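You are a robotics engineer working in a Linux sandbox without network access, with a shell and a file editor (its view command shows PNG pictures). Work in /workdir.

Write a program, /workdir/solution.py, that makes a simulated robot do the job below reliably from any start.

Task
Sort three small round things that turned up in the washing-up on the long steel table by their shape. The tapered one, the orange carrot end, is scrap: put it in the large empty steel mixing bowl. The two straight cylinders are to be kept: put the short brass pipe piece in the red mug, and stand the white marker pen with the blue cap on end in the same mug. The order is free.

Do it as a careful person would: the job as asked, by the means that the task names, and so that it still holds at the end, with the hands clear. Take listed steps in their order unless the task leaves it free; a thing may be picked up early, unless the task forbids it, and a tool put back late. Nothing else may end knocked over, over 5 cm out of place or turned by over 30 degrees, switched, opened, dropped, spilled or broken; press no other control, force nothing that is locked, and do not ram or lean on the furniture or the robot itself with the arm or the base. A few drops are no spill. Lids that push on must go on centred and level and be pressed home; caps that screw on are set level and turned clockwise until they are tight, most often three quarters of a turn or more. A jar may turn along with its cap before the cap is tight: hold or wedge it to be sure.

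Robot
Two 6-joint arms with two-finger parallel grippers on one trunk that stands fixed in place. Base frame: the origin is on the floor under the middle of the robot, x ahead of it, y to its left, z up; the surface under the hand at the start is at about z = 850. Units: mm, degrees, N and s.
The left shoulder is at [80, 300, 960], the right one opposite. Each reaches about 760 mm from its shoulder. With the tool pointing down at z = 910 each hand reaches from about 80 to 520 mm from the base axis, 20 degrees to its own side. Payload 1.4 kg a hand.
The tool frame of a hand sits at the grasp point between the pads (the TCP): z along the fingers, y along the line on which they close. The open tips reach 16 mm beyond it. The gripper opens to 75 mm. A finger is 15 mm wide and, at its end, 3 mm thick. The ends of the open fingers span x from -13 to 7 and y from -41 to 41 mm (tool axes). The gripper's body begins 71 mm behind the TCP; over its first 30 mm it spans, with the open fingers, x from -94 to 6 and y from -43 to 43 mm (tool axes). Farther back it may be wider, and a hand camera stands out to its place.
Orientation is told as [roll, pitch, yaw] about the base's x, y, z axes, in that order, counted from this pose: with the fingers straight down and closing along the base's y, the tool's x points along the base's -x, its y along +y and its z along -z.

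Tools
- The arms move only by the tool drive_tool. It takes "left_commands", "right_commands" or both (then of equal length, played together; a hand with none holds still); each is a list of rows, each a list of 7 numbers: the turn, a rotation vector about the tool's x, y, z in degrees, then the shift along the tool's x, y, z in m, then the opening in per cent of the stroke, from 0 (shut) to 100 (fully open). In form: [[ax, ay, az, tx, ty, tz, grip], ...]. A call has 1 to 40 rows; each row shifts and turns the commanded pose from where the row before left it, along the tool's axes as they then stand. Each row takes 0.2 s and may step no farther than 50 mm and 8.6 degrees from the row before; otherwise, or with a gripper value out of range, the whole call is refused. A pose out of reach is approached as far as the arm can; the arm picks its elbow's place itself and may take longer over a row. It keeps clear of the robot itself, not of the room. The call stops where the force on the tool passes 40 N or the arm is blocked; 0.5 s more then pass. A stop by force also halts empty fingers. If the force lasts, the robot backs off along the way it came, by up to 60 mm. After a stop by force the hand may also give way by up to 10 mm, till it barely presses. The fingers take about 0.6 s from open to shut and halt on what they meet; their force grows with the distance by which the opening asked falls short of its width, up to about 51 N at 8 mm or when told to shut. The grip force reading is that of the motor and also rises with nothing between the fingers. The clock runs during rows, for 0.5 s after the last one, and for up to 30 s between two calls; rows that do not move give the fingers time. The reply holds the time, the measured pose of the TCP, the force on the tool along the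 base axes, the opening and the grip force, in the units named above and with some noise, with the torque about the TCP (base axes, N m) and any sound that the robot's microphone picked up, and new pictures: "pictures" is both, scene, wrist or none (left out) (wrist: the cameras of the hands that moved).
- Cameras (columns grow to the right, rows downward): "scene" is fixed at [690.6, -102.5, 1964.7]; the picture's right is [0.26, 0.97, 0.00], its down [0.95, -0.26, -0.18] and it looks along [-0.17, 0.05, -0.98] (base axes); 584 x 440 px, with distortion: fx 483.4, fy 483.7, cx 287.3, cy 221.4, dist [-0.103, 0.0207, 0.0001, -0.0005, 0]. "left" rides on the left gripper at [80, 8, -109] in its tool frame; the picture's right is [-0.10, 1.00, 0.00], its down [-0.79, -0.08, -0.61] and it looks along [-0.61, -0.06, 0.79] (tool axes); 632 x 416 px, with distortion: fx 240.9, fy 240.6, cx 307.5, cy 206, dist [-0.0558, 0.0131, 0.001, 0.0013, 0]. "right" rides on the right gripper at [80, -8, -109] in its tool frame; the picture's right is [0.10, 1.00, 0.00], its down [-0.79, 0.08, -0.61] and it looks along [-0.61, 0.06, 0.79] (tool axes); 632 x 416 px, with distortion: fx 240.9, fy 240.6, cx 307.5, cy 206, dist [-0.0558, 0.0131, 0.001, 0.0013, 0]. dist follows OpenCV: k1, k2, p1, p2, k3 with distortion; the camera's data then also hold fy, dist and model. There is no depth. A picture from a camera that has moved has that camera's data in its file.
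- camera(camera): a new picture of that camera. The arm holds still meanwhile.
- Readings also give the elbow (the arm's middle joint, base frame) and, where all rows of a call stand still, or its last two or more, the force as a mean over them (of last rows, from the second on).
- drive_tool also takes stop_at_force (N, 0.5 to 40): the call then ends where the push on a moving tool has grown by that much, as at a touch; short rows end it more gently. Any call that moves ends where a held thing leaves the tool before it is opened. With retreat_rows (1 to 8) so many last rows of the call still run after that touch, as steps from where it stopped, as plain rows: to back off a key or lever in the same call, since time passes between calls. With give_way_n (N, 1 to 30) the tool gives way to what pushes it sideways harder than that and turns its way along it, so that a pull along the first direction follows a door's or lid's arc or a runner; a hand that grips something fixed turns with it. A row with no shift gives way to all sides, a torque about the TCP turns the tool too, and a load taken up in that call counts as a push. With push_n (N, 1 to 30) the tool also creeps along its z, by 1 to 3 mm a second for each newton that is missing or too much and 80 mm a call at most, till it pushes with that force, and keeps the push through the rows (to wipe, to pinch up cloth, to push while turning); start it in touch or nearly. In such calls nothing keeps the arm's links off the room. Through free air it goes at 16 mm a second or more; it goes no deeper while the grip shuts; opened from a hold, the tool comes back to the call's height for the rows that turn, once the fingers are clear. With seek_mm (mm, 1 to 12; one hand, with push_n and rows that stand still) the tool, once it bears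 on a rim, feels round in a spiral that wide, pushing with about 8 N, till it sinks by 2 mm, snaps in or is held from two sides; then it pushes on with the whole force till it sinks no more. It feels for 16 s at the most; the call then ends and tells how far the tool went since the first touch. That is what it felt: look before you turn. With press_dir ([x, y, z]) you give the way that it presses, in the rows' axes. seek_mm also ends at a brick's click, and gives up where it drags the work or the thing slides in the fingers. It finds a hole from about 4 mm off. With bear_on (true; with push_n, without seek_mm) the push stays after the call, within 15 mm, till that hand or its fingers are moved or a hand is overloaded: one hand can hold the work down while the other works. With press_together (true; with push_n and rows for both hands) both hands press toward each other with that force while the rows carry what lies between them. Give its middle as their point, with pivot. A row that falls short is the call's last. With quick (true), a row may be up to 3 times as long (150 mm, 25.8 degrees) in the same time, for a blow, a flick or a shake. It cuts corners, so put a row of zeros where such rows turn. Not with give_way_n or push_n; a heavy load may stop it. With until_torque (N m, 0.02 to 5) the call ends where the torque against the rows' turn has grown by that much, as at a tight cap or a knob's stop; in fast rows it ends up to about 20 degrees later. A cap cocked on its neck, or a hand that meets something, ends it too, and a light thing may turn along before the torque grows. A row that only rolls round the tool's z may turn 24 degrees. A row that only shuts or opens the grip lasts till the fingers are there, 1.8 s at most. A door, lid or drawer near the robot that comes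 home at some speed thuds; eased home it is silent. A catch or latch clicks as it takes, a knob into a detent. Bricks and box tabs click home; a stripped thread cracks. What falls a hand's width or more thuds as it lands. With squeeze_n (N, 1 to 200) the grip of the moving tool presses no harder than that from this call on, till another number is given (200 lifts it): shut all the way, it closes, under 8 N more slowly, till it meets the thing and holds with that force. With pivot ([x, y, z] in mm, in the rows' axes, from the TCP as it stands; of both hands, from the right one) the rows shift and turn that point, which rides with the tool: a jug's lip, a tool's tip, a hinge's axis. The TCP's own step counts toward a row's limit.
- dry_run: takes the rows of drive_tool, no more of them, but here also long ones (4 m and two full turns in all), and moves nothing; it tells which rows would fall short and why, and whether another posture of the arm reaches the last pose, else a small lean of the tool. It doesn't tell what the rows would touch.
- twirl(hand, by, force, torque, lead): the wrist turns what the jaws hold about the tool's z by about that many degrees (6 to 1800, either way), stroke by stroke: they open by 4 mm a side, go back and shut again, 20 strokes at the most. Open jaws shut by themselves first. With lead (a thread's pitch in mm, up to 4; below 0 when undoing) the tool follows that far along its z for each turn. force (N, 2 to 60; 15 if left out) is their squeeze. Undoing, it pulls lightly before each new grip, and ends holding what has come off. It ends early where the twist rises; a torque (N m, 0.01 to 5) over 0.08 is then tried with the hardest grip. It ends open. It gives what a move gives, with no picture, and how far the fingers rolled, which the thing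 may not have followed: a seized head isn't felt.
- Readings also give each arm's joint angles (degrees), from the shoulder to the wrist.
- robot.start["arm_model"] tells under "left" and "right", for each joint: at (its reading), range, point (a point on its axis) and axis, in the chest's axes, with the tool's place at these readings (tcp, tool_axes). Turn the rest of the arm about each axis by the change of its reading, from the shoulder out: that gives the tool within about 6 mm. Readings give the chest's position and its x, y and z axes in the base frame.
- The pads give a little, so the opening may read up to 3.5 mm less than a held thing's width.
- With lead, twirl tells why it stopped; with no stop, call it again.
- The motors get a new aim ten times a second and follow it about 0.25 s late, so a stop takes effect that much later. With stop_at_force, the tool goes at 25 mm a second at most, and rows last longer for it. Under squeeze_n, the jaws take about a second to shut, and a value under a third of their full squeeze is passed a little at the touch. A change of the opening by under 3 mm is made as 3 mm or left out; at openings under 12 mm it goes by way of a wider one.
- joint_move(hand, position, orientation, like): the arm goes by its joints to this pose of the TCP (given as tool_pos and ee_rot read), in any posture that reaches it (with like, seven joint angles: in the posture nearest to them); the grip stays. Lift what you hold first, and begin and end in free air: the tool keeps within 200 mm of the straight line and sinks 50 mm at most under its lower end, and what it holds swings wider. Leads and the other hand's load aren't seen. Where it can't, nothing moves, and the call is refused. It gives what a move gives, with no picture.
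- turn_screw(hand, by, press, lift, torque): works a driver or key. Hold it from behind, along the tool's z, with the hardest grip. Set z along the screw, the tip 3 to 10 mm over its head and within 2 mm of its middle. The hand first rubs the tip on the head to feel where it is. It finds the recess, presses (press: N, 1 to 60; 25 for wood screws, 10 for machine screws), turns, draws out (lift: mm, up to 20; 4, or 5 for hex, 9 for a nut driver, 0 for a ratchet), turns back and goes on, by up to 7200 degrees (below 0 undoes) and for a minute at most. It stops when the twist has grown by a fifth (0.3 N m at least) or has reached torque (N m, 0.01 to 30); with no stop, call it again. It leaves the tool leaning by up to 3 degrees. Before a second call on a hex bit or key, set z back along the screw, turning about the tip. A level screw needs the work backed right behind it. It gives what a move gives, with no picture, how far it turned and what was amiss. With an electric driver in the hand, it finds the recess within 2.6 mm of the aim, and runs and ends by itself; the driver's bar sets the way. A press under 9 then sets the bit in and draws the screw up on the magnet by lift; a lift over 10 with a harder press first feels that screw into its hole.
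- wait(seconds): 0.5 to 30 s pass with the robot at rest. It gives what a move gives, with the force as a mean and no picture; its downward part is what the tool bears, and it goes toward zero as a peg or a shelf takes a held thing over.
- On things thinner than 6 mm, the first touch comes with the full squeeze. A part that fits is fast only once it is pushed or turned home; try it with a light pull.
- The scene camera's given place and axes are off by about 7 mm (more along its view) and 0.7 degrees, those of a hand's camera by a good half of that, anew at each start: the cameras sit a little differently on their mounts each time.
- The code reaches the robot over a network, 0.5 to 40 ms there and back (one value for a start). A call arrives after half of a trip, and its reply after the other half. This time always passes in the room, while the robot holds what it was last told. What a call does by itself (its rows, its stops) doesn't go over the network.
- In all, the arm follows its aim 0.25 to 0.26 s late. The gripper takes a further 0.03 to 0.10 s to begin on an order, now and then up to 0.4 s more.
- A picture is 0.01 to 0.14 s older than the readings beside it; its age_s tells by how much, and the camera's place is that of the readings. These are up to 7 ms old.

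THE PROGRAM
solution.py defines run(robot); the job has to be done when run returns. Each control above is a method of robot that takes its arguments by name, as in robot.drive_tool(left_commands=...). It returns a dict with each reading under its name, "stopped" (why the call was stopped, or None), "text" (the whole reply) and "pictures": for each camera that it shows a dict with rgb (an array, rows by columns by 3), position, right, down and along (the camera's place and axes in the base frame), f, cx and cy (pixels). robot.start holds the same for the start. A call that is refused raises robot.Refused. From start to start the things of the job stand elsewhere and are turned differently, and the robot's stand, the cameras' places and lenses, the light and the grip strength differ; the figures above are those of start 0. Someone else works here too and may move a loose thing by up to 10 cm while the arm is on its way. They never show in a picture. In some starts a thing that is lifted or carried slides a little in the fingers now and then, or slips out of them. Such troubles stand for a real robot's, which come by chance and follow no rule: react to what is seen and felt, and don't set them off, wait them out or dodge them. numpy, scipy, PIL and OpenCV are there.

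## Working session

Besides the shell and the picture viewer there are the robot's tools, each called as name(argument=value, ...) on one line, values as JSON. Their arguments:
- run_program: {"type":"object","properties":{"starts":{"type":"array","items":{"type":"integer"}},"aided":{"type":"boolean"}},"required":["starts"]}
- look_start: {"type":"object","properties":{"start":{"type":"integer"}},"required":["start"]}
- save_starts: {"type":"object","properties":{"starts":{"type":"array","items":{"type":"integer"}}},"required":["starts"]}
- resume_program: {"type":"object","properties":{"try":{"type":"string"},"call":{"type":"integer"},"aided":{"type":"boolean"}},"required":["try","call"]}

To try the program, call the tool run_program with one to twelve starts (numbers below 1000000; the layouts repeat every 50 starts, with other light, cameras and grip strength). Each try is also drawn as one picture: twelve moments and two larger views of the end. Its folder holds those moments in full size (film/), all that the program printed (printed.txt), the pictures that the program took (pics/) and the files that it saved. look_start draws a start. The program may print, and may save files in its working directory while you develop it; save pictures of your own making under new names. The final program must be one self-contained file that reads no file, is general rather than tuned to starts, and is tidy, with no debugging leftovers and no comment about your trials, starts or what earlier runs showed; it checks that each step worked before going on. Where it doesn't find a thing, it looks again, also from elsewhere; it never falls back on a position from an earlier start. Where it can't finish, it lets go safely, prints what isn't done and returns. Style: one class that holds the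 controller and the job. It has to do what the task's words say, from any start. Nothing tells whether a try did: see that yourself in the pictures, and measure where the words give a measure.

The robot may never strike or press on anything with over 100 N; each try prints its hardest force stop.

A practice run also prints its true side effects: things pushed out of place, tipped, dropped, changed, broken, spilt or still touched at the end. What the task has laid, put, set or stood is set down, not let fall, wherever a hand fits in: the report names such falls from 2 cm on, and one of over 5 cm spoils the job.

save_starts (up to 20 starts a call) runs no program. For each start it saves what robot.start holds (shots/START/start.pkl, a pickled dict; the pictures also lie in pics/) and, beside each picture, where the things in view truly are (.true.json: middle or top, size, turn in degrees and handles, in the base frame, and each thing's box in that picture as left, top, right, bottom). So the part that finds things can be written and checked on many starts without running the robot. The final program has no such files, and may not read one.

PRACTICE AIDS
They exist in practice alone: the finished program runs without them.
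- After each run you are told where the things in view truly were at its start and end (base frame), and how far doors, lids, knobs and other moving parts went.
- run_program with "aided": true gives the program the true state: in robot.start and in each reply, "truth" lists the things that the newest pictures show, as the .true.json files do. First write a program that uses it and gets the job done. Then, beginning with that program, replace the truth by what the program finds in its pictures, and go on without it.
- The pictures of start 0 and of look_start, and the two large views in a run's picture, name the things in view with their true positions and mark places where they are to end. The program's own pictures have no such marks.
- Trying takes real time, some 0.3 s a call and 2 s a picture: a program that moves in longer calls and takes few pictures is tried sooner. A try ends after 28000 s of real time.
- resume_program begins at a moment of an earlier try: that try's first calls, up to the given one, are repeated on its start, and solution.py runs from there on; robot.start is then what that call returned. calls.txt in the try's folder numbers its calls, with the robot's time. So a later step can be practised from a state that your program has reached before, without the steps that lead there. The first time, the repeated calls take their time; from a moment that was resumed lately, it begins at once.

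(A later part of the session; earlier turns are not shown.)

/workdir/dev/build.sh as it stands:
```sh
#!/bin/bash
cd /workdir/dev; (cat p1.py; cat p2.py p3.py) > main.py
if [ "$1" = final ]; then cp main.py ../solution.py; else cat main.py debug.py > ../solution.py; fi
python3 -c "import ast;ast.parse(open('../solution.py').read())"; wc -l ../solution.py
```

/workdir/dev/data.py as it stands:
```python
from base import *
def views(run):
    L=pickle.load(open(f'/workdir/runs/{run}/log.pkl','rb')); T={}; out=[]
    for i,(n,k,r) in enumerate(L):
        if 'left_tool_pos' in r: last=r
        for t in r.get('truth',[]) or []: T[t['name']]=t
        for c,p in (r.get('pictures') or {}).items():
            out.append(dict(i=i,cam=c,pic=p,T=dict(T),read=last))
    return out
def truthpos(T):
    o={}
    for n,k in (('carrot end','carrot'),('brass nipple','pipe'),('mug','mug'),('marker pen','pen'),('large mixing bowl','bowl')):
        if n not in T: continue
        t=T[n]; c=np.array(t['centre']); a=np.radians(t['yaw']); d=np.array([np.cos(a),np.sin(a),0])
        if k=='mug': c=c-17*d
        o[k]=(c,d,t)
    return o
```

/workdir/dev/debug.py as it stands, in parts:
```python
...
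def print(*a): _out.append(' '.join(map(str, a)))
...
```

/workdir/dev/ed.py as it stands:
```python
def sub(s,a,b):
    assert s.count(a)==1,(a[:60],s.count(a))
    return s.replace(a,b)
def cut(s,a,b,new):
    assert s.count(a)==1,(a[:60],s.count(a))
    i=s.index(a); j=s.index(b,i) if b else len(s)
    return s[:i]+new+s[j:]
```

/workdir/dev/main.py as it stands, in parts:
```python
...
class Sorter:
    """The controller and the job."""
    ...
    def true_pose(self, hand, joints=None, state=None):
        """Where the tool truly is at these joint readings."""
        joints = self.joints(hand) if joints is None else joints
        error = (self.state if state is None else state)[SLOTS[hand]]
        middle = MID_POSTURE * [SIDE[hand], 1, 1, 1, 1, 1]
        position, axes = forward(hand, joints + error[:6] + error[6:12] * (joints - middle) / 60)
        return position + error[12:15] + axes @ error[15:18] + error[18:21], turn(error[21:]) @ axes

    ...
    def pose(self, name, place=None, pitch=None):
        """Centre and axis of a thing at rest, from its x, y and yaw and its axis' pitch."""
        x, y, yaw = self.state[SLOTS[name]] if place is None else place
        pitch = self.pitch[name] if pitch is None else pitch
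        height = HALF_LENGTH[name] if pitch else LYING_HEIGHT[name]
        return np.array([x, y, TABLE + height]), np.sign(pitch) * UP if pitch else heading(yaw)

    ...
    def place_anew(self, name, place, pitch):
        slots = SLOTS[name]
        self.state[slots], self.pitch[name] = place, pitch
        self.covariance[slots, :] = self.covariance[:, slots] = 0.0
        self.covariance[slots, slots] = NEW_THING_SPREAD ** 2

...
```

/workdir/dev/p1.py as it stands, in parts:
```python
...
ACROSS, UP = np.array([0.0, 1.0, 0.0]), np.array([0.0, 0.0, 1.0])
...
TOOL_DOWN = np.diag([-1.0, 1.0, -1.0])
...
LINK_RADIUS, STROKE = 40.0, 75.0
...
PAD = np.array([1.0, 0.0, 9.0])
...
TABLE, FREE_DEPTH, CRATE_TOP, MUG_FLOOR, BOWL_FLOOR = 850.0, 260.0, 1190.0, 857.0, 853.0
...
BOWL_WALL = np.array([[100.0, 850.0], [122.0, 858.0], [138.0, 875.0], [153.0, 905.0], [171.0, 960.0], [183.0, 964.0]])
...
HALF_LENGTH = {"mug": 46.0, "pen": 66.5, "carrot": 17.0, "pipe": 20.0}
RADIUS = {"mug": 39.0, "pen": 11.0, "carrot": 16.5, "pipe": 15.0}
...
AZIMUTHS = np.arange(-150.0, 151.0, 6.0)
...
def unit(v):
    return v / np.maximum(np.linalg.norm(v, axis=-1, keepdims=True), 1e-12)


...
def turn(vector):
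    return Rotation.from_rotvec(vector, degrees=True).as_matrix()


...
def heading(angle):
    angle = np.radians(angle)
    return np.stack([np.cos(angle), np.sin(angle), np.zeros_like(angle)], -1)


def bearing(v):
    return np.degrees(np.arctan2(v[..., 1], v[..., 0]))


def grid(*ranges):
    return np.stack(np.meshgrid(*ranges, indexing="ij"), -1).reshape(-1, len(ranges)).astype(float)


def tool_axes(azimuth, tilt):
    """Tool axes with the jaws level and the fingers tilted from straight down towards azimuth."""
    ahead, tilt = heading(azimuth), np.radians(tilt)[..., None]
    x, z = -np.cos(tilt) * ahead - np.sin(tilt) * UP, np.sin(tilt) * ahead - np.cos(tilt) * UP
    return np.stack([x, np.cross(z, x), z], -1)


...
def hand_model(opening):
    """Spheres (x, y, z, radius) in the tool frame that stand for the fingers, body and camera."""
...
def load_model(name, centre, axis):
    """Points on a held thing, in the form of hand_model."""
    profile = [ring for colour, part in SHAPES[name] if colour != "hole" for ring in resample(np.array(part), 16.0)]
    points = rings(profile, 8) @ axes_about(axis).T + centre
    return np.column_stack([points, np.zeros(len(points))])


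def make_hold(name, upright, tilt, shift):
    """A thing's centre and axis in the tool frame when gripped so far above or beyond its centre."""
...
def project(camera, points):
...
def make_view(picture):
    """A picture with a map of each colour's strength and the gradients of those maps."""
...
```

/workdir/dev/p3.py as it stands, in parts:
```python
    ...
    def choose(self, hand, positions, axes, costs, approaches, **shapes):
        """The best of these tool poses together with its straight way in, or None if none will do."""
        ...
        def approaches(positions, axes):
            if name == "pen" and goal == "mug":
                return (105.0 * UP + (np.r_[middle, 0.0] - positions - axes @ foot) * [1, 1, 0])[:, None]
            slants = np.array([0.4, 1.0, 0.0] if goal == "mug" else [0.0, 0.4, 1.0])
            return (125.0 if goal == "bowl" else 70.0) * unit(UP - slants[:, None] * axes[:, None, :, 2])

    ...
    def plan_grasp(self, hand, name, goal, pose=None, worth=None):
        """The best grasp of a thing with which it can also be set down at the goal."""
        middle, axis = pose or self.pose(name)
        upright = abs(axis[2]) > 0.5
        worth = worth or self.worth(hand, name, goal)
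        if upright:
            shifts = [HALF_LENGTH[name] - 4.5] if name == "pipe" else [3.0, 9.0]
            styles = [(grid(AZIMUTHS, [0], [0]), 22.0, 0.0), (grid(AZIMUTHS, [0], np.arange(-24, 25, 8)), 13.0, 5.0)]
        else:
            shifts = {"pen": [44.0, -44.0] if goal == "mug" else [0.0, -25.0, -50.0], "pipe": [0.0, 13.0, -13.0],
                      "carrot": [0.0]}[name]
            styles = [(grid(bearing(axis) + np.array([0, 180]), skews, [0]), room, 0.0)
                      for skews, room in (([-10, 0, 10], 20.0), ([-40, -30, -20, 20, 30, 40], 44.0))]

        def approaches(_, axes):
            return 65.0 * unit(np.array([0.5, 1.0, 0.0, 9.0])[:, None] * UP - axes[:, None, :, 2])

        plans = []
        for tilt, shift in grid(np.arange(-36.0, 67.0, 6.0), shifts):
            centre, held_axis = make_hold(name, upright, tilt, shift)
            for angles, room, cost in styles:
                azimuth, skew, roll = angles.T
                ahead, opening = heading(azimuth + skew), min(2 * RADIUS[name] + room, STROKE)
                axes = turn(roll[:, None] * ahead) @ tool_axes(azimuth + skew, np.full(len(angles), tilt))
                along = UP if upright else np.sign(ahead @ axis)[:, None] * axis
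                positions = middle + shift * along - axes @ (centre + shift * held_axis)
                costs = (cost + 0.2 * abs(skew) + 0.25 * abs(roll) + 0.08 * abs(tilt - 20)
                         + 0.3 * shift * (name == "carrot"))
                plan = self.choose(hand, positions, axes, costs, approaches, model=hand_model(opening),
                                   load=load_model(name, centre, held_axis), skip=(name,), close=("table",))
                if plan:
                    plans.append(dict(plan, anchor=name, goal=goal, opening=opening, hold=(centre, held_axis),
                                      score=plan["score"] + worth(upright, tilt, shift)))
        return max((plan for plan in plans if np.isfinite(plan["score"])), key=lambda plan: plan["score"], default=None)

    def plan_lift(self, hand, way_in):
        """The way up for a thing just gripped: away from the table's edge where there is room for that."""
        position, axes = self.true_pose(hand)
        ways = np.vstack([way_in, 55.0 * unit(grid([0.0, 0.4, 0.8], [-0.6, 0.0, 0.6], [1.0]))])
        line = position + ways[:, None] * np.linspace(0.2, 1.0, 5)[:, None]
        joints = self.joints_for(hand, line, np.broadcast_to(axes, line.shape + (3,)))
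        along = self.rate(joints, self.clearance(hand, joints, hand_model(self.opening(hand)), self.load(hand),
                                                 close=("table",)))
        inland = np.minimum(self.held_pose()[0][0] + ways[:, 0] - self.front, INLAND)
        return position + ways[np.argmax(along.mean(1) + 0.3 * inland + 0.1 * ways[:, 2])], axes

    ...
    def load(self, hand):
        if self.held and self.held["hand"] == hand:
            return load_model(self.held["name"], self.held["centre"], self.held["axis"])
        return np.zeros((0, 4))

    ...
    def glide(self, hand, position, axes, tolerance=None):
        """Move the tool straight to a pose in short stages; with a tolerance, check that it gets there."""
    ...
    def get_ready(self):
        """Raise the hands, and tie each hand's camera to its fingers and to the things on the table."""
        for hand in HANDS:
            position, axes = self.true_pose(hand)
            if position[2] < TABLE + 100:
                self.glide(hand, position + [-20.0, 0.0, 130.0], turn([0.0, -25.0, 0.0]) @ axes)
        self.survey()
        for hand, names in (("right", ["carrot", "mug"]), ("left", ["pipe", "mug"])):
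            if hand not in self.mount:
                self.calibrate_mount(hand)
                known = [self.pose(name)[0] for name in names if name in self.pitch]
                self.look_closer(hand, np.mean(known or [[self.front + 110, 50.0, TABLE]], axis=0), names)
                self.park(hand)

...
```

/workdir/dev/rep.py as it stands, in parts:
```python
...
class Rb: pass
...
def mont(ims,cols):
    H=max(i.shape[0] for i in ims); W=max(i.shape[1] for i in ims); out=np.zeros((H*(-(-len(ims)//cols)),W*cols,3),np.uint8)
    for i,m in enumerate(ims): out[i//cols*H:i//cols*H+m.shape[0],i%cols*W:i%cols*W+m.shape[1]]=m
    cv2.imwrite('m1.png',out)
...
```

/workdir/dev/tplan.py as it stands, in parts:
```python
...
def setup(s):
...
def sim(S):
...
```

```bash
cd /workdir/dev; cat > tsk.py <<'EOF'
import glob
exec(open('rep.py').read().split("if __name__")[0])
rows=[]
for f in sorted(glob.glob('../runs/0[1-9]*/log.pkl')):
    if f.split('/')[2][:3]<(sys.argv[1] if len(sys.argv)>1 else '011'): continue
    L=[e for e in pickle.load(open(f,'rb')) if e[0]!='look']
    last=None
    for n,(name,k,r) in enumerate(L):
        T={t['name']:t for t in r.get('truth') or []}
        if k.get('squeeze_n')==30 and last and 'marker pen' in T:
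            h='left' if 'left_commands' in k else 'right'; t=T['marker pen']
            ax=Rotation.from_euler('xyz',r[h+'_ee_rot'],degrees=True).as_matrix()@TOOL_DOWN; p=np.array(r[h+'_tool_pos'])+ax@PAD
            az=bearing(ax[:,1])-90; tilt=np.degrees(np.arctan2(ax[:,2]@heading(az),-ax[2,2]))
            w=lambda a:(a+90)%180-90
            a0=heading(float(last['yaw'])); a0=a0*np.sign(a0@heading(az)); a1=heading(float(t['yaw'])); a1=a1*np.sign(a1@heading(az))
            rows.append((abs(w(last['yaw']-t['yaw'])),f"{f.split('/')[2]:12s} {n:3d} turned={w(t['yaw']-last['yaw']):4.0f} tilt={tilt:4.0f} before={(np.array(last['centre'])-p)@a0:4.0f} after={(np.array(t['centre'])-p)@a1:4.0f} op={r[h+'_opening']} z={t['centre'][2]}"))
        last=T.get('marker pen',last)
for _,s in sorted(rows): print(s)
EOF
python3 tsk.py
```

```text
011_start2   133 turned=   0 tilt=  46 before=  -3 after=  -3 op=16.6 z=859.0
011_start2   170 turned=   0 tilt= -22 before= -41 after= -41 op=22.8 z=859.0
012_start3   199 turned=   0 tilt= -13 before= -45 after= -46 op=16.7 z=860.0
012_start5   139 turned=   0 tilt=  22 before= -53 after= -53 op=16.8 z=861.0
012_start6   131 turned=   0 tilt=  15 before= -40 after= -41 op=16.8 z=859.0
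012_start7   143 turned=   0 tilt=  28 before=  46 after=  47 op=16.8 z=859.0
012_start8   138 turned=   0 tilt= -11 before= -42 after= -43 op=22.3 z=859.0
013_start10  185 turned=   0 tilt=  25 before=  50 after=  50 op=16.8 z=859.0
014_start13  153 turned=   0 tilt=  -8 before= -43 after= -43 op=22.6 z=859.0
014_start17  138 turned=   0 tilt=   9 before= -41 after= -40 op=16.7 z=859.0
015_start18  239 turned=   0 tilt=  41 before=  46 after=  48 op=19.8 z=860.0
016_start21  199 turned=   0 tilt=   1 before= -44 after= -44 op=22.6 z=859.0
012_start5   164 turned=   1 tilt=  21 before= -52 after= -52 op=16.8 z=859.0
013_start5   134 turned=  -1 tilt=  21 before= -50 after= -51 op=16.8 z=859.0
013_start8   140 turned=  -1 tilt= -11 before= -43 after= -43 op=22.5 z=859.0
015_start12  136 turned=   1 tilt= -13 before= -42 after= -43 op=22.4 z=859.0
016_start26  141 turned=  -1 tilt=  49 before=  -5 after=  -4 op=16.5 z=859.0
015_start18  275 turned=  -3 tilt=  -9 before= -42 after= -43 op=22.4 z=859.0
011_start0   156 turned=   8 tilt= -21 before= -45 after= -44 op=17.0 z=859.0
012_start3   157 turned=  -9 tilt=  35 before=   2 after=   2 op=17.0 z=859.0
014_start15  302 turned=  -9 tilt=  -9 before= -45 after= -45 op=16.8 z=859.0
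016_start21  228 turned=  -9 tilt= -11 before= -44 after= -43 op=22.4 z=859.0
011_start3   459 turned= -10 tilt= -18 before= -46 after= -49 op=17.0 z=859.0
012_start8   301 turned= -10 tilt= -24 before= -42 after= -42 op=22.7 z=861.0
016_start21  161 turned=  10 tilt=  49 before=  28 after=  28 op=21.4 z=859.0
011_start2   216 turned=  11 tilt= -14 before= -46 after= -47 op=22.5 z=859.0
014_start14  188 turned=  11 tilt= -16 before= -39 after= -38 op=16.9 z=859.0
015_start14  180 turned=  11 tilt= -17 before= -38 after= -40 op=16.7 z=859.0
016_start20  195 turned= -11 tilt= -18 before= -41 after= -41 op=18.5 z=861.0
016_start22  143 turned=  11 tilt= -19 before= -48 after= -48 op=16.8 z=859.0
016_start26  177 turned=  12 tilt= -12 before= -41 after= -41 op=16.9 z=859.0
012_start8   262 turned=  18 tilt=  41 before=  50 after=  54 op=22.3 z=860.0
015_start16  138 turned= -19 tilt= -13 before= -40 after= -40 op=17.1 z=859.0
016_start25  157 turned=  19 tilt= -18 before= -42 after= -51 op=17.0 z=859.0
012_start7   180 turned= -20 tilt= -11 before= -34 after= -34 op=17.8 z=860.0
014_start16  416 turned= -20 tilt= -39 before= -43 after= -56 op=16.8 z=859.0
012_start4   135 turned= -26 tilt= -13 before= -45 after= -51 op=23.1 z=859.0
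013_start11  142 turned=  29 tilt= -15 before= -42 after= -48 op=16.8 z=859.0
015_start13  140 turned= -30 tilt= -14 before= -44 after= -45 op=22.6 z=859.0
015_start19  149 turned= -30 tilt=  -7 before= -41 after= -57 op=19.9 z=859.0
014_start15  266 turned=  31 tilt=  45 before=   3 after=  -0 op=16.8 z=861.0
016_start20  135 turned=  32 tilt= -31 before= -42 after= -44 op=22.4 z=859.0
014_start13  131 turned= -33 tilt= -26 before= -43 after= -54 op=20.7 z=860.0
016_start20  157 turned= -38 tilt=  43 before=  24 after=  25 op=18.8 z=861.0
016_start23  155 turned= -38 tilt= -27 before= -41 after= -49 op=22.3 z=859.0
011_start1   144 turned= -39 tilt= -12 before= -43 after= -52 op=22.6 z=859.0
013_start10  223 turned= -41 tilt=  -6 before= -41 after= -55 op=16.8 z=859.0
```

```bash
cd /workdir/dev; cat > tb.py <<'EOF'
import pickle,glob,numpy as np,sys
np.set_printoptions(precision=0,suppress=True,linewidth=200)
for f in sorted(glob.glob('../runs/*/log.pkl')):
    if f.split('/')[2][:3]<sys.argv[1]: continue
    L=[e for e in pickle.load(open(f,'rb')) if e[0]!='look']; last={}
    for n,(name,k,r) in enumerate(L):
        if 'left_tool_pos' in r: rd=r
        for t in r.get('truth') or []:
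            nm=t['name']; c=np.array(t['centre'],float)
            if nm in ('large mixing bowl','mug'):
                if nm in last and np.linalg.norm(c-last[nm][0])>3.5: print(f.split('/')[2],last[nm][1],n,nm,last[nm][0],c,'L',np.array(rd['left_tool_pos']),'R',np.array(rd['right_tool_pos']))
                last[nm]=(c,n)
EOF
python3 tb.py 015
```

```text
015_start12 7 8 large mixing bowl [ 558. -225.  908.] [ 549. -228.  912.] L [ 376.  300. 1016.] R [ 286. -378.  900.]
015_start12 8 9 large mixing bowl [ 549. -228.  912.] [ 539. -232.  921.] L [ 376.  300. 1016.] R [ 286. -380.  919.]
015_start12 9 10 large mixing bowl [ 539. -232.  921.] [ 531. -232.  908.] L [ 376.  300. 1016.] R [ 284. -377.  943.]
016_start21 42 43 mug [627. -50. 896.] [646.  14. 896.] L [ 370.  517. 1151.] R [495.  52. 941.]
016_start23 53 54 mug [619.  16. 896.] [622. 116. 896.] L [ 371.  516. 1151.] R [528.  28. 914.]
016_start23 154 155 mug [623. 116. 896.] [622. 104. 896.] L [526. 216. 861.] R [ 372. -518. 1149.]
```

```bash
cd /workdir/dev; head -14 ../runs/015_start12/calls.txt | cut -c1-170; python3 - <<'EOF'
import pickle,numpy as np,glob
L=[e for e in pickle.load(open('../runs/015_start12/log.pkl','rb')) if e[0]!='look']
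for n,(name,k,r) in enumerate(L[:16]):
    print(n,name,r['right_tool_pos'],r['right_ee_rot'],r['right_joint angles'],r['right_ft_force'])
import os
for s in sorted(map(int,os.listdir('../shots'))):
    r=pickle.load(open(f'../shots/{s}/start.pkl','rb')); import json
    b=[t['centre'] for t in json.load(open(f'../shots/{s}/pics/000_scene.true.json'))['things'] if 'bowl' in t['name']][0]
    print(s,np.round(r['left_tool_pos']),np.round(r['left_ee_rot']),np.round(r['right_tool_pos']),np.round(r['right_ee_rot']),b[:2])
EOF
```

```text
1 2.0 s drive_tool
2 3.4 s drive_tool
3 4.7 s drive_tool
4 6.1 s drive_tool
5 7.4 s drive_tool
6 8.7 s drive_tool
7 10.1 s drive_tool
8 11.4 s drive_tool
9 12.8 s drive_tool
10 14.1 s drive_tool
11 15.4 s drive_tool
12 16.8 s drive_tool
13 18.1 s drive_tool
14 19.4 s drive_tool
0 start [293.0, -378.1, 884.8] [-0.4, -0.2, 0.9] [-15.4, 7.3, 0.0, 119.0, 53.4, 90.3, -16.3] [-0.4, 0.4, 0.8]
1 drive_tool [293.0, -377.9, 884.9] [-0.4, -0.2, 0.9] [-15.4, 7.3, 0.0, 119.0, 53.4, 90.3, -16.3] [-0.7, 0.4, 0.5]
2 drive_tool [293.0, -378.0, 884.9] [-0.4, -0.2, 0.9] [-15.4, 7.3, 0.0, 119.0, 53.4, 90.3, -16.3] [0.1, 0.1, -0.5]
3 drive_tool [293.0, -378.0, 884.9] [-0.4, -0.2, 0.9] [-15.4, 7.3, 0.0, 119.0, 53.4, 90.3, -16.3] [-0.2, -0.4, -0.3]
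4 drive_tool [293.0, -378.0, 884.9] [-0.4, -0.2, 0.9] [-15.4, 7.3, 0.0, 119.0, 53.4, 90.3, -16.3] [0.9, -0.4, 0.4]
5 drive_tool [293.1, -378.0, 884.9] [-0.4, -0.2, 0.9] [-15.4, 7.3, 0.0, 119.0, 53.4, 90.3, -16.3] [-0.4, 0.3, 0.4]
6 drive_tool [293.1, -378.0, 884.9] [-0.4, -0.2, 0.9] [-15.4, 7.3, 0.0, 119.0, 53.4, 90.3, -16.3] [0.1, -0.5, -0.4]
7 drive_tool [293.0, -378.0, 884.9] [-0.4, -0.2, 0.9] [-15.4, 7.3, 0.0, 119.0, 53.4, 90.3, -16.3] [0.0, 0.7, -0.1]
8 drive_tool [286.0, -377.9, 899.8] [-0.7, -2.3, 0.6] [-16.0, 2.7, 0.0, 120.1, 54.8, 90.0, -16.7] [4.5, 1.1, -3.1]
9 drive_tool [285.9, -379.9, 919.4] [-1.2, -6.3, 1.1] [-16.8, -2.3, 0.0, 120.0, 56.0, 89.2, -17.8] [3.2, 1.7, -4.5]
10 drive_tool [283.9, -376.6, 943.1] [-0.1, -11.8, 0.9] [-18.0, -8.5, 0.0, 119.9, 57.4, 86.3, -18.6] [1.1, 0.0, -0.6]
11 drive_tool [284.2, -377.1, 961.9] [-0.3, -15.2, 0.7] [-18.9, -11.9, 0.0, 118.6, 58.9, 85.2, -18.9] [0.1, 1.1, -1.6]
12 drive_tool [279.6, -379.0, 979.5] [-0.8, -18.5, 1.3] [-20.2, -15.9, 0.0, 117.9, 60.4, 84.0, -20.4] [0.3, 1.0, -1.4]
13 drive_tool [276.7, -377.0, 996.7] [-0.5, -21.8, 0.8] [-21.2, -19.3, 0.0, 116.8, 61.9, 82.5, -20.5] [0.8, 1.0, -1.7]
14 drive_tool [272.4, -378.3, 1013.9] [-0.7, -25.5, 0.7] [-23.0, -22.7, 0.0, 115.7, 63.1, 80.7, -21.6] [-0.1, 0.0, -1.0]
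15 drive_tool [272.5, -378.5, 1014.3] [-0.7, -25.6, 0.7] [-23.0, -22.7, 0.0, 115.6, 63.1, 80.7, -21.6] [0.0, 1.2, -2.2]
0 [397. 297. 884.] [-0. -0. -1.] [ 499. -301.  880.] [ 0. -1.  0.] [558.0, -275.0]
1 [399. 303. 886.] [ 0. -0.  0.] [ 293. -378.  885.] [-0. -0. -0.] [558.0, -225.0]
2 [394. 300. 889.] [ 0.  1. -0.] [ 306. -298.  884.] [ 0. -0.  1.] [608.0, -275.0]
3 [399. 300. 886.] [ 0. -0. -0.] [ 307. -300.  884.] [-0. -0.  0.] [608.0, -325.0]
4 [398. 300. 885.] [ 0. -0. -0.] [ 496. -300.  878.] [ 0. -0. -0.] [558.0, -275.0]
5 [398. 297. 886.] [-0. -0. -0.] [ 307. -300.  885.] [ 0. -0.  0.] [608.0, -225.0]
6 [394. 301. 892.] [ 0.  1. -0.] [ 497. -297.  876.] [ 0. -0.  1.] [558.0, -325.0]
7 [399. 301. 884.] [-0. -0.  0.] [ 497. -297.  877.] [ 0. -0.  1.] [558.0, -325.0]
8 [396. 303. 885.] [0. 0. 0.] [ 500. -300.  879.] [-0. -1.  0.] [558.0, -275.0]
10 [397. 301. 884.] [-0. -0.  0.] [ 497. -296.  877.] [ 0. -1.  1.] [558.0, -275.0]
11 [398. 303. 885.] [ 0. -0. -0.] [ 498. -301.  876.] [ 0. -0.  0.] [558.0, -275.0]
12 [397. 300. 885.] [ 0.  0. -1.] [ 293. -378.  885.] [-0. -0.  1.] [558.0, -225.0]
13 [398. 299. 886.] [ 0. -0. -1.] [ 295. -378.  885.] [-0. -1.  1.] [559.0, -225.0]
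14 [397. 300. 885.] [ 0.  0. -0.] [ 306. -302.  884.] [-0. -0.  0.] [608.0, -275.0]
15 [398. 298. 885.] [-0. -0. -0.] [ 498. -301.  878.] [ 0. -1.  0.] [558.0, -275.0]
16 [396. 300. 887.] [ 0.  0. -0.] [ 307. -300.  884.] [ 0. -0.  0.] [608.0, -275.0]
17 [396. 299. 886.] [ 0.  0. -0.] [ 294. -377.  885.] [-0. -0. -0.] [558.0, -225.0]
18 [396. 302. 886.] [ 0.  0. -0.] [ 497. -300.  877.] [ 0. -0.  0.] [558.0, -275.0]
19 [399. 299. 886.] [ 0. -0. -0.] [ 295. -378.  885.] [-0. -1.  1.] [558.0, -225.0]
20 [397. 299. 885.] [ 0. -0. -1.] [ 498. -301.  878.] [ 0. -1.  0.] [558.0, -325.0]
21 [398. 300. 884.] [ 0. -0. -1.] [ 496. -300.  876.] [0. 0. 0.] [558.0, -325.0]
22 [398. 302. 885.] [ 0. -0. -0.] [ 305. -298.  884.] [0. 0. 0.] [608.0, -225.0]
23 [397. 303. 885.] [0. 0. 0.] [ 499. -299.  876.] [-0. -1.  0.] [558.0, -275.0]
24 [398. 303. 885.] [ 0. -0.  0.] [ 499. -300.  877.] [ 0. -1.  0.] [558.0, -275.0]
25 [398. 297. 885.] [-0. -0. -1.] [ 498. -297.  878.] [ 0. -0.  0.] [558.0, -325.0]
26 [398. 303. 886.] [ 0. -0.  0.] [ 306. -298.  884.] [ 0. -0.  1.] [608.0, -225.0]
27 [397. 301. 885.] [-0. -0. -0.] [ 498. -301.  877.] [ 0. -0. -1.] [558.0, -275.0]
28 [397. 301. 885.] [-0. -0.  0.] [ 498. -300.  878.] [ 0. -0. -0.] [558.0, -275.0]
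29 [397. 301. 884.] [ 0.  0. -0.] [ 495. -300.  877.] [ 0.  0. -0.] [558.0, -275.0]
```

View /workdir/shots/12/pics/000_scene.png

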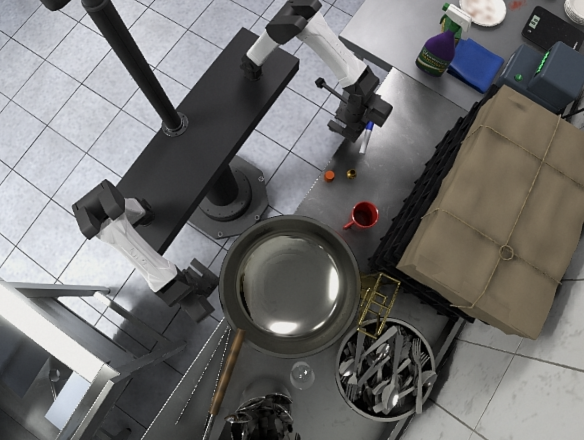

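```bash
cd /workdir/dev; cat > tz.py <<'EOF'
exec(open('rep.py').read().split("if __name__")[0])
ims=[]
for s in (12,13,17):
    st=pickle.load(open(f'../shots/{s}/start.pkl','rb')); rb=Rb(); rb.start=st; S=Sorter(rb); v=make_view(st['pictures']['scene']); cam=v['camera']
    u=project(cam,np.array([350.,-350,960])); sc=6
    im=cv2.resize((255*(v['rgb']/255)**.6).astype(np.uint8)[...,::-1],None,fx=sc,fy=sc,interpolation=cv2.INTER_CUBIC)
    x,y=((u-45)*sc).astype(int); ims.append(im[max(y,0):y+90*sc,max(x,0):x+90*sc])
for s in (12,13,17):
    st=pickle.load(open(f'../shots/{s}/start.pkl','rb')); ims.append(cv2.resize((255*(st['pictures']['right']['rgb']/255)**.6).astype(np.uint8)[...,::-1],(540,355)))
mont(ims,3)
EOF
python3 tz.py
```

```text
(no output)
```

View /workdir/dev/m1.png

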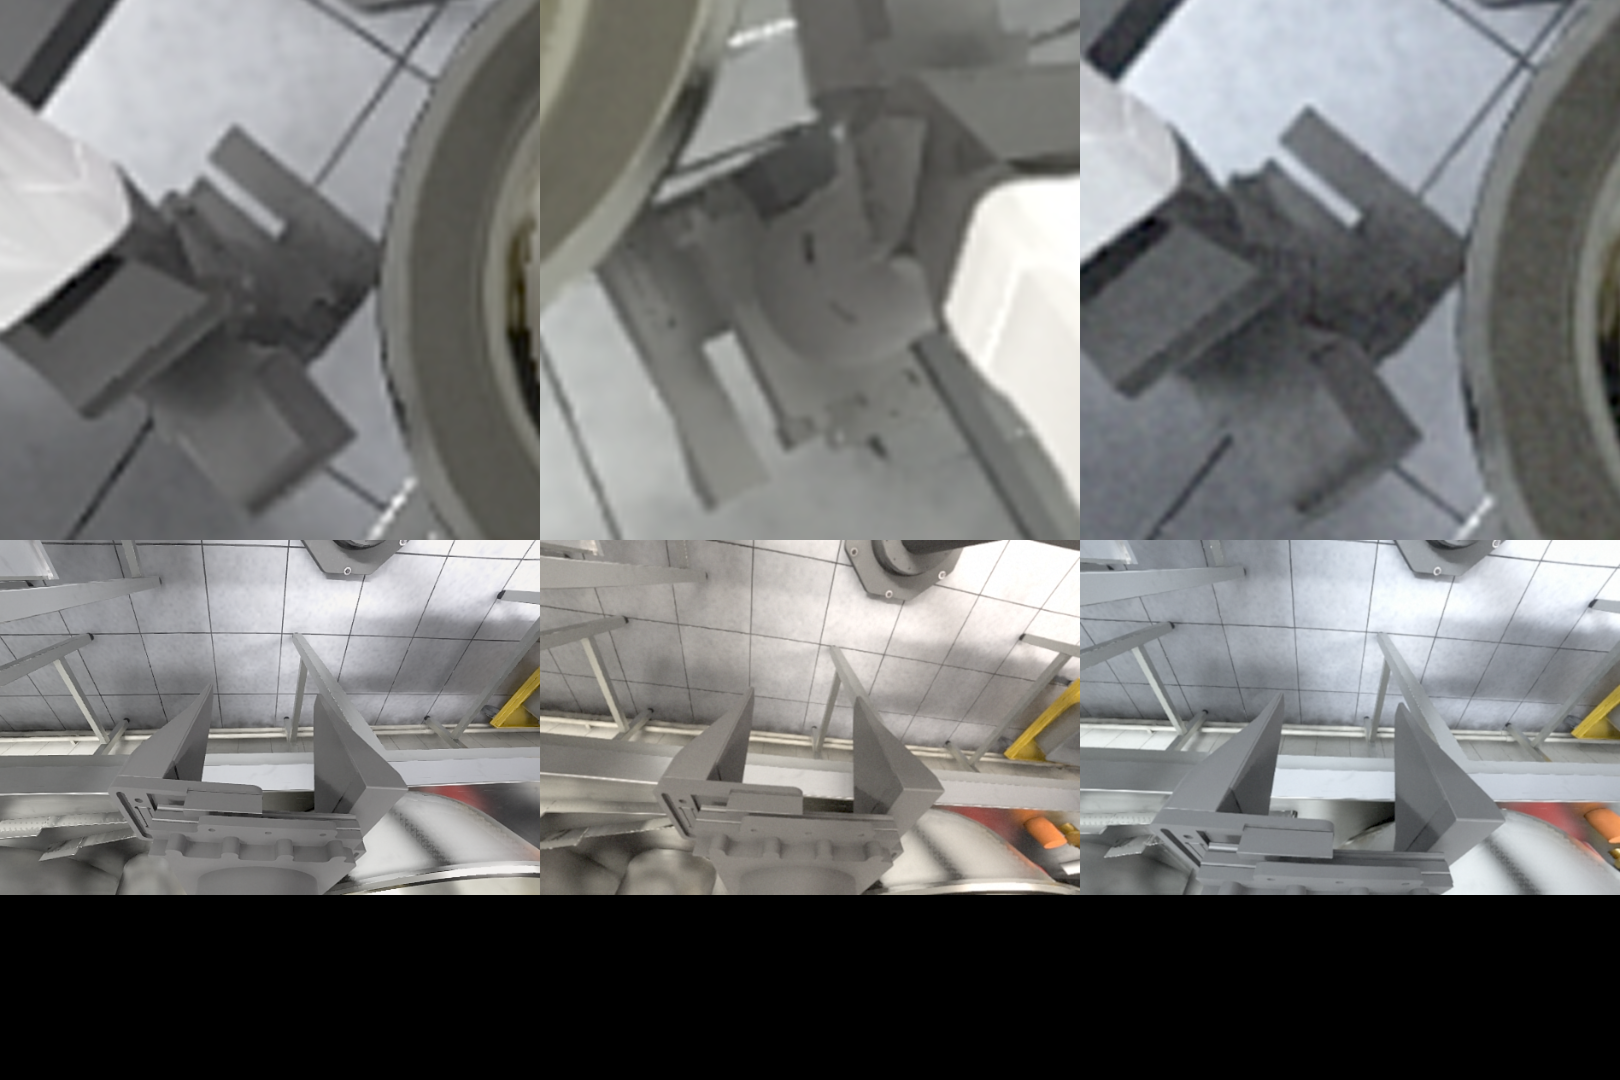

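```bash
cd /workdir/dev; cat > /tmp/e.py <<'EOF'
from ed import *
s=open('p3.py').read()
s=sub(s,"""            position, axes = self.true_pose(hand)
            if position[2] < TABLE + 100:
                self.glide(hand, position + [-20.0, 0.0, 130.0], turn([0.0, -25.0, 0.0]) @ axes)
""","""            position, axes = self.true_pose(hand)
            if position[2] < TABLE + 100:
                outward = np.r_[position[:2] - self.bowl, 0.0]
                if 0 < np.linalg.norm(outward) - BOWL_WALL[-1, 0] < 160:
                    position = position + 35.0 * unit(outward)
                    self.glide(hand, position, axes)
                self.glide(hand, position + [-20.0, 0.0, 130.0], turn([0.0, -25.0, 0.0]) @ axes)
""")
s=sub(s,'''        """Raise the hands, and tie each hand's camera to its fingers and to the things on the table."""
''','''        """Raise the hands, and tie each hand's camera to its fingers and to the things on the table.

        A hand beside the bowl first backs out from under the rim.
        """
''')
s=cut(s,"        if upright:\n            shifts = [HALF","        def approaches(_, axes):","""        if upright:
            shifts = [HALF_LENGTH[name] - 4.5] if name == "pipe" else [3.0, 9.0]
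            styles = [(grid(AZIMUTHS, [0], [0]), 22.0, 0.0, False),
                      (grid(AZIMUTHS, [0], np.arange(-24, 25, 8)), 13.0, 5.0, False)]
        else:
            shifts = {"pen": [44.0, -44.0] if goal == "mug" else [0.0, -25.0, -50.0], "pipe": [0.0, 13.0, -13.0],
                      "carrot": [0.0]}[name]
            styles = [(grid(bearing(axis) + np.array([0, 180]) + 90 * crosswise, skews, [0]), room, 4.0 * crosswise,
                       crosswise)
                      for skews, room in (([-10, 0, 10], 20.0), ([-40, -30, -20, 20, 30, 40], 44.0))
                      for crosswise in {False, name == "carrot"}]

""")
s=cut(s,"            centre, held_axis = make_hold(name, upright, tilt, shift)\n","                if plan:\n                    plans.append(dict(plan, anchor=name","""            centre, held_axis = make_hold(name, upright, tilt, shift)
            for angles, room, cost, crosswise in styles:
                azimuth, skew, roll = angles.T
                ahead, opening = heading(azimuth + skew), min(2 * RADIUS[name] + room, STROKE)
                axes = turn(roll[:, None] * ahead) @ tool_axes(azimuth + skew, np.full(len(angles), tilt))
                along = UP if upright else np.sign(ahead @ axis)[:, None] * axis
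                positions = middle + shift * along - axes @ (centre + shift * held_axis)
                costs = (cost + 0.2 * abs(skew) + 0.25 * abs(roll) + 0.08 * abs(tilt - 20)
                         + 0.3 * shift * (name == "carrot"))
                hold = centre, ACROSS if crosswise else held_axis
                swing_room = [0.0, 0.0, 0.0, 0.3 * abs(skew).max() * (name == "pen")]
                plan = self.choose(hand, positions, axes, costs, approaches, model=hand_model(opening),
                                   load=load_model(name, *hold) + swing_room, skip=(name,), close=("table",))
""")
s=sub(s,"opening=opening, hold=(centre, held_axis),","opening=opening, hold=hold,")
open('p3.py','w').write(s)
EOF
cat ed.py; PYTHONPATH=.:$PYTHONPATH python3 /tmp/e.py; ./build.sh; sed -n 132,178p p3.py
cat > tcase.py <<'EOF'
exec(open('tplan.py').read().split("if __name__")[0])
for s,name,pl in [(6,'carrot',[483,-142,37]),(23,'carrot',[540,-93,243]),(2,'carrot',[593,-47,191]),(3,'carrot',[612,-108,248]),(11,'carrot',[502,-125,440]),(22,'pipe',[621,116,238]),(15,'pen',[672,235,-88])]:
    S=setup(s); S.place_anew(name,np.array(pl,float),0); print(s,name,pl,'bowl',S.bowl,'mug',S.pose('mug')[0],S.handle,sim(S),flush=True)
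EOF
python3 tcase.py
```

```text
def sub(s,a,b):
    assert s.count(a)==1,(a[:60],s.count(a))
    return s.replace(a,b)
def cut(s,a,b,new):
    assert s.count(a)==1,(a[:60],s.count(a))
    i=s.index(a); j=s.index(b,i) if b else len(s)
    return s[:i]+new+s[j:]
1582 ../solution.py
        return plan and dict(plan, anchor=None if spot else goal)

    def plan_grasp(self, hand, name, goal, pose=None, worth=None):
        """The best grasp of a thing with which it can also be set down at the goal."""
        middle, axis = pose or self.pose(name)
        upright = abs(axis[2]) > 0.5
        worth = worth or self.worth(hand, name, goal)
        if upright:
            shifts = [HALF_LENGTH[name] - 4.5] if name == "pipe" else [3.0, 9.0]
            styles = [(grid(AZIMUTHS, [0], [0]), 22.0, 0.0, False),
                      (grid(AZIMUTHS, [0], np.arange(-24, 25, 8)), 13.0, 5.0, False)]
        else:
            shifts = {"pen": [44.0, -44.0] if goal == "mug" else [0.0, -25.0, -50.0], "pipe": [0.0, 13.0, -13.0],
                      "carrot": [0.0]}[name]
            styles = [(grid(bearing(axis) + np.array([0, 180]) + 90 * crosswise, skews, [0]), room, 4.0 * crosswise,
                       crosswise)
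                      for skews, room in (([-10, 0, 10], 20.0), ([-40, -30, -20, 20, 30, 40], 44.0))
                      for crosswise in {False, name == "carrot"}]

        def approaches(_, axes):
            return 65.0 * unit(np.array([0.5, 1.0, 0.0, 9.0])[:, None] * UP - axes[:, None, :, 2])

        plans = []
        for tilt, shift in grid(np.arange(-36.0, 67.0, 6.0), shifts):
            centre, held_axis = make_hold(name, upright, tilt, shift)
            for angles, room, cost, crosswise in styles:
                azimuth, skew, roll = angles.T
                ahead, opening = heading(azimuth + skew), min(2 * RADIUS[name] + room, STROKE)
                axes = turn(roll[:, None] * ahead) @ tool_axes(azimuth + skew, np.full(len(angles), tilt))
                along = UP if upright else np.sign(ahead @ axis)[:, None] * axis
                positions = middle + shift * along - axes @ (centre + shift * held_axis)
                costs = (cost + 0.2 * abs(skew) + 0.25 * abs(roll) + 0.08 * abs(tilt - 20)
                         + 0.3 * shift * (name == "carrot"))
                hold = centre, ACROSS if crosswise else held_axis
                swing_room = [0.0, 0.0, 0.0, 0.3 * abs(skew).max() * (name == "pen")]
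                plan = self.choose(hand, positions, axes, costs, approaches, model=hand_model(opening),
                                   load=load_model(name, *hold) + swing_room, skip=(name,), close=("table",))
                if plan:
                    plans.append(dict(plan, anchor=name, goal=goal, opening=opening, hold=hold,
                                      score=plan["score"] + worth(upright, tilt, shift)))
        return max((plan for plan in plans if np.isfinite(plan["score"])), key=lambda plan: plan["score"], default=None)

    def plan_lift(self, hand, way_in):
        """The way up for a thing just gripped: away from the table's edge where there is room for that."""
        position, axes = self.true_pose(hand)
        ways = np.vstack([way_in, 55.0 * unit(grid([0.0, 0.4, 0.8], [-0.6, 0.0, 0.6], [1.0]))])
        line = position + ways[:, None] * np.linspace(0.2, 1.0, 5)[:, None]
6 carrot [483, -142, 37] bowl [ 558. -325.] mug [634. -42. 896.] -82.0  | pipe r sc=8 az=-6 t=48 / sc=-8 az=24 t=48 fall=30 2s | W[ 460. -249. 1110.] az=50 m=21 | pen l sc=24 az=-57 t=12 / sc=16 az=-36 t=88 1s | carrot>[ 490. -100.  -45.] r sc=55 az=-233 t=-30 / sc=18 az=-225 t=-34 12s | carrot r sc=23 az=-45 t=48 / sc=18 az=-18 t=24 0s
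23 carrot [540, -93, 243] bowl [ 558. -275.] mug [612.   1. 896.] 65.0  | pipe r sc=8 az=-6 t=48 / sc=-8 az=24 t=48 fall=30 2s | W[ 477. -233. 1110.] az=60 m=19 | pen l sc=10 az=-248 t=-24 / sc=18 az=-6 t=64 0s | carrot>[490. -25. -22.] r sc=46 az=-217 t=-36 / sc=18 az=-14 t=40 6s | carrot r sc=28 az=-15 t=42 / sc=14 az=48 t=24 0s
2 carrot [593, -47, 191] bowl [ 608. -275.] mug [617.  62. 896.] -17.0  | pipe l sc=11 az=-78 t=42 / sc=-5 az=-24 t=40 fall=24 2s | pen>[540. 250. -90.] l sc=44 az=-26 t=36 / sc=13 az=-82 t=34 26s | W[ 482. -172. 1110.] az=60 m=19 | pen l sc=25 az=-262 t=-12 / sc=18 az=6 t=76 1s FAIL ['carrot']
3 carrot [612, -108, 248] bowl [ 608. -325.] mug [690.  11. 896.] 168.0  | pipe l sc=1 az=-78 t=54 / sc=-14 az=-24 t=64 fall=43 2s | W[ 516. -195. 1110.] az=50 m=23 | pen l sc=16 az=-133 t=-12 / sc=18 az=-36 t=76 0s FAIL ['carrot']
11 carrot [502, -125, 440] bowl [ 558. -275.] mug [619.  33. 896.] 62.0  | pipe l sc=8 az=-78 t=48 / sc=-8 az=-24 t=48 fall=30 2s | W[ 484. -201. 1110.] az=60 m=15 | pen l sc=18 az=-113 t=-12 / sc=18 az=6 t=76 1s | carrot>[490. -50. -45.] r sc=34 az=-230 t=-30 / sc=16 az=-225 t=-32 7s | carrot r sc=22 az=-45 t=48 / sc=14 az=48 t=24 0s
22 pipe [621, 116, 238] bowl [ 608. -225.] mug [679.  46. 896.] 179.0  | carrot r sc=31 az=30 t=42 / sc=15 az=-12 t=42 2s FAIL ['pipe', 'pen']
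15 pen [672, 235, -88] bowl [ 558. -275.] mug [633.  52. 896.] 108.0  | pipe l sc=8 az=-78 t=48 / sc=-8 az=-24 t=48 fall=30 2s | carrot r sc=34 az=0 t=24 / sc=18 az=-6 t=24 2s FAIL ['pen']
```

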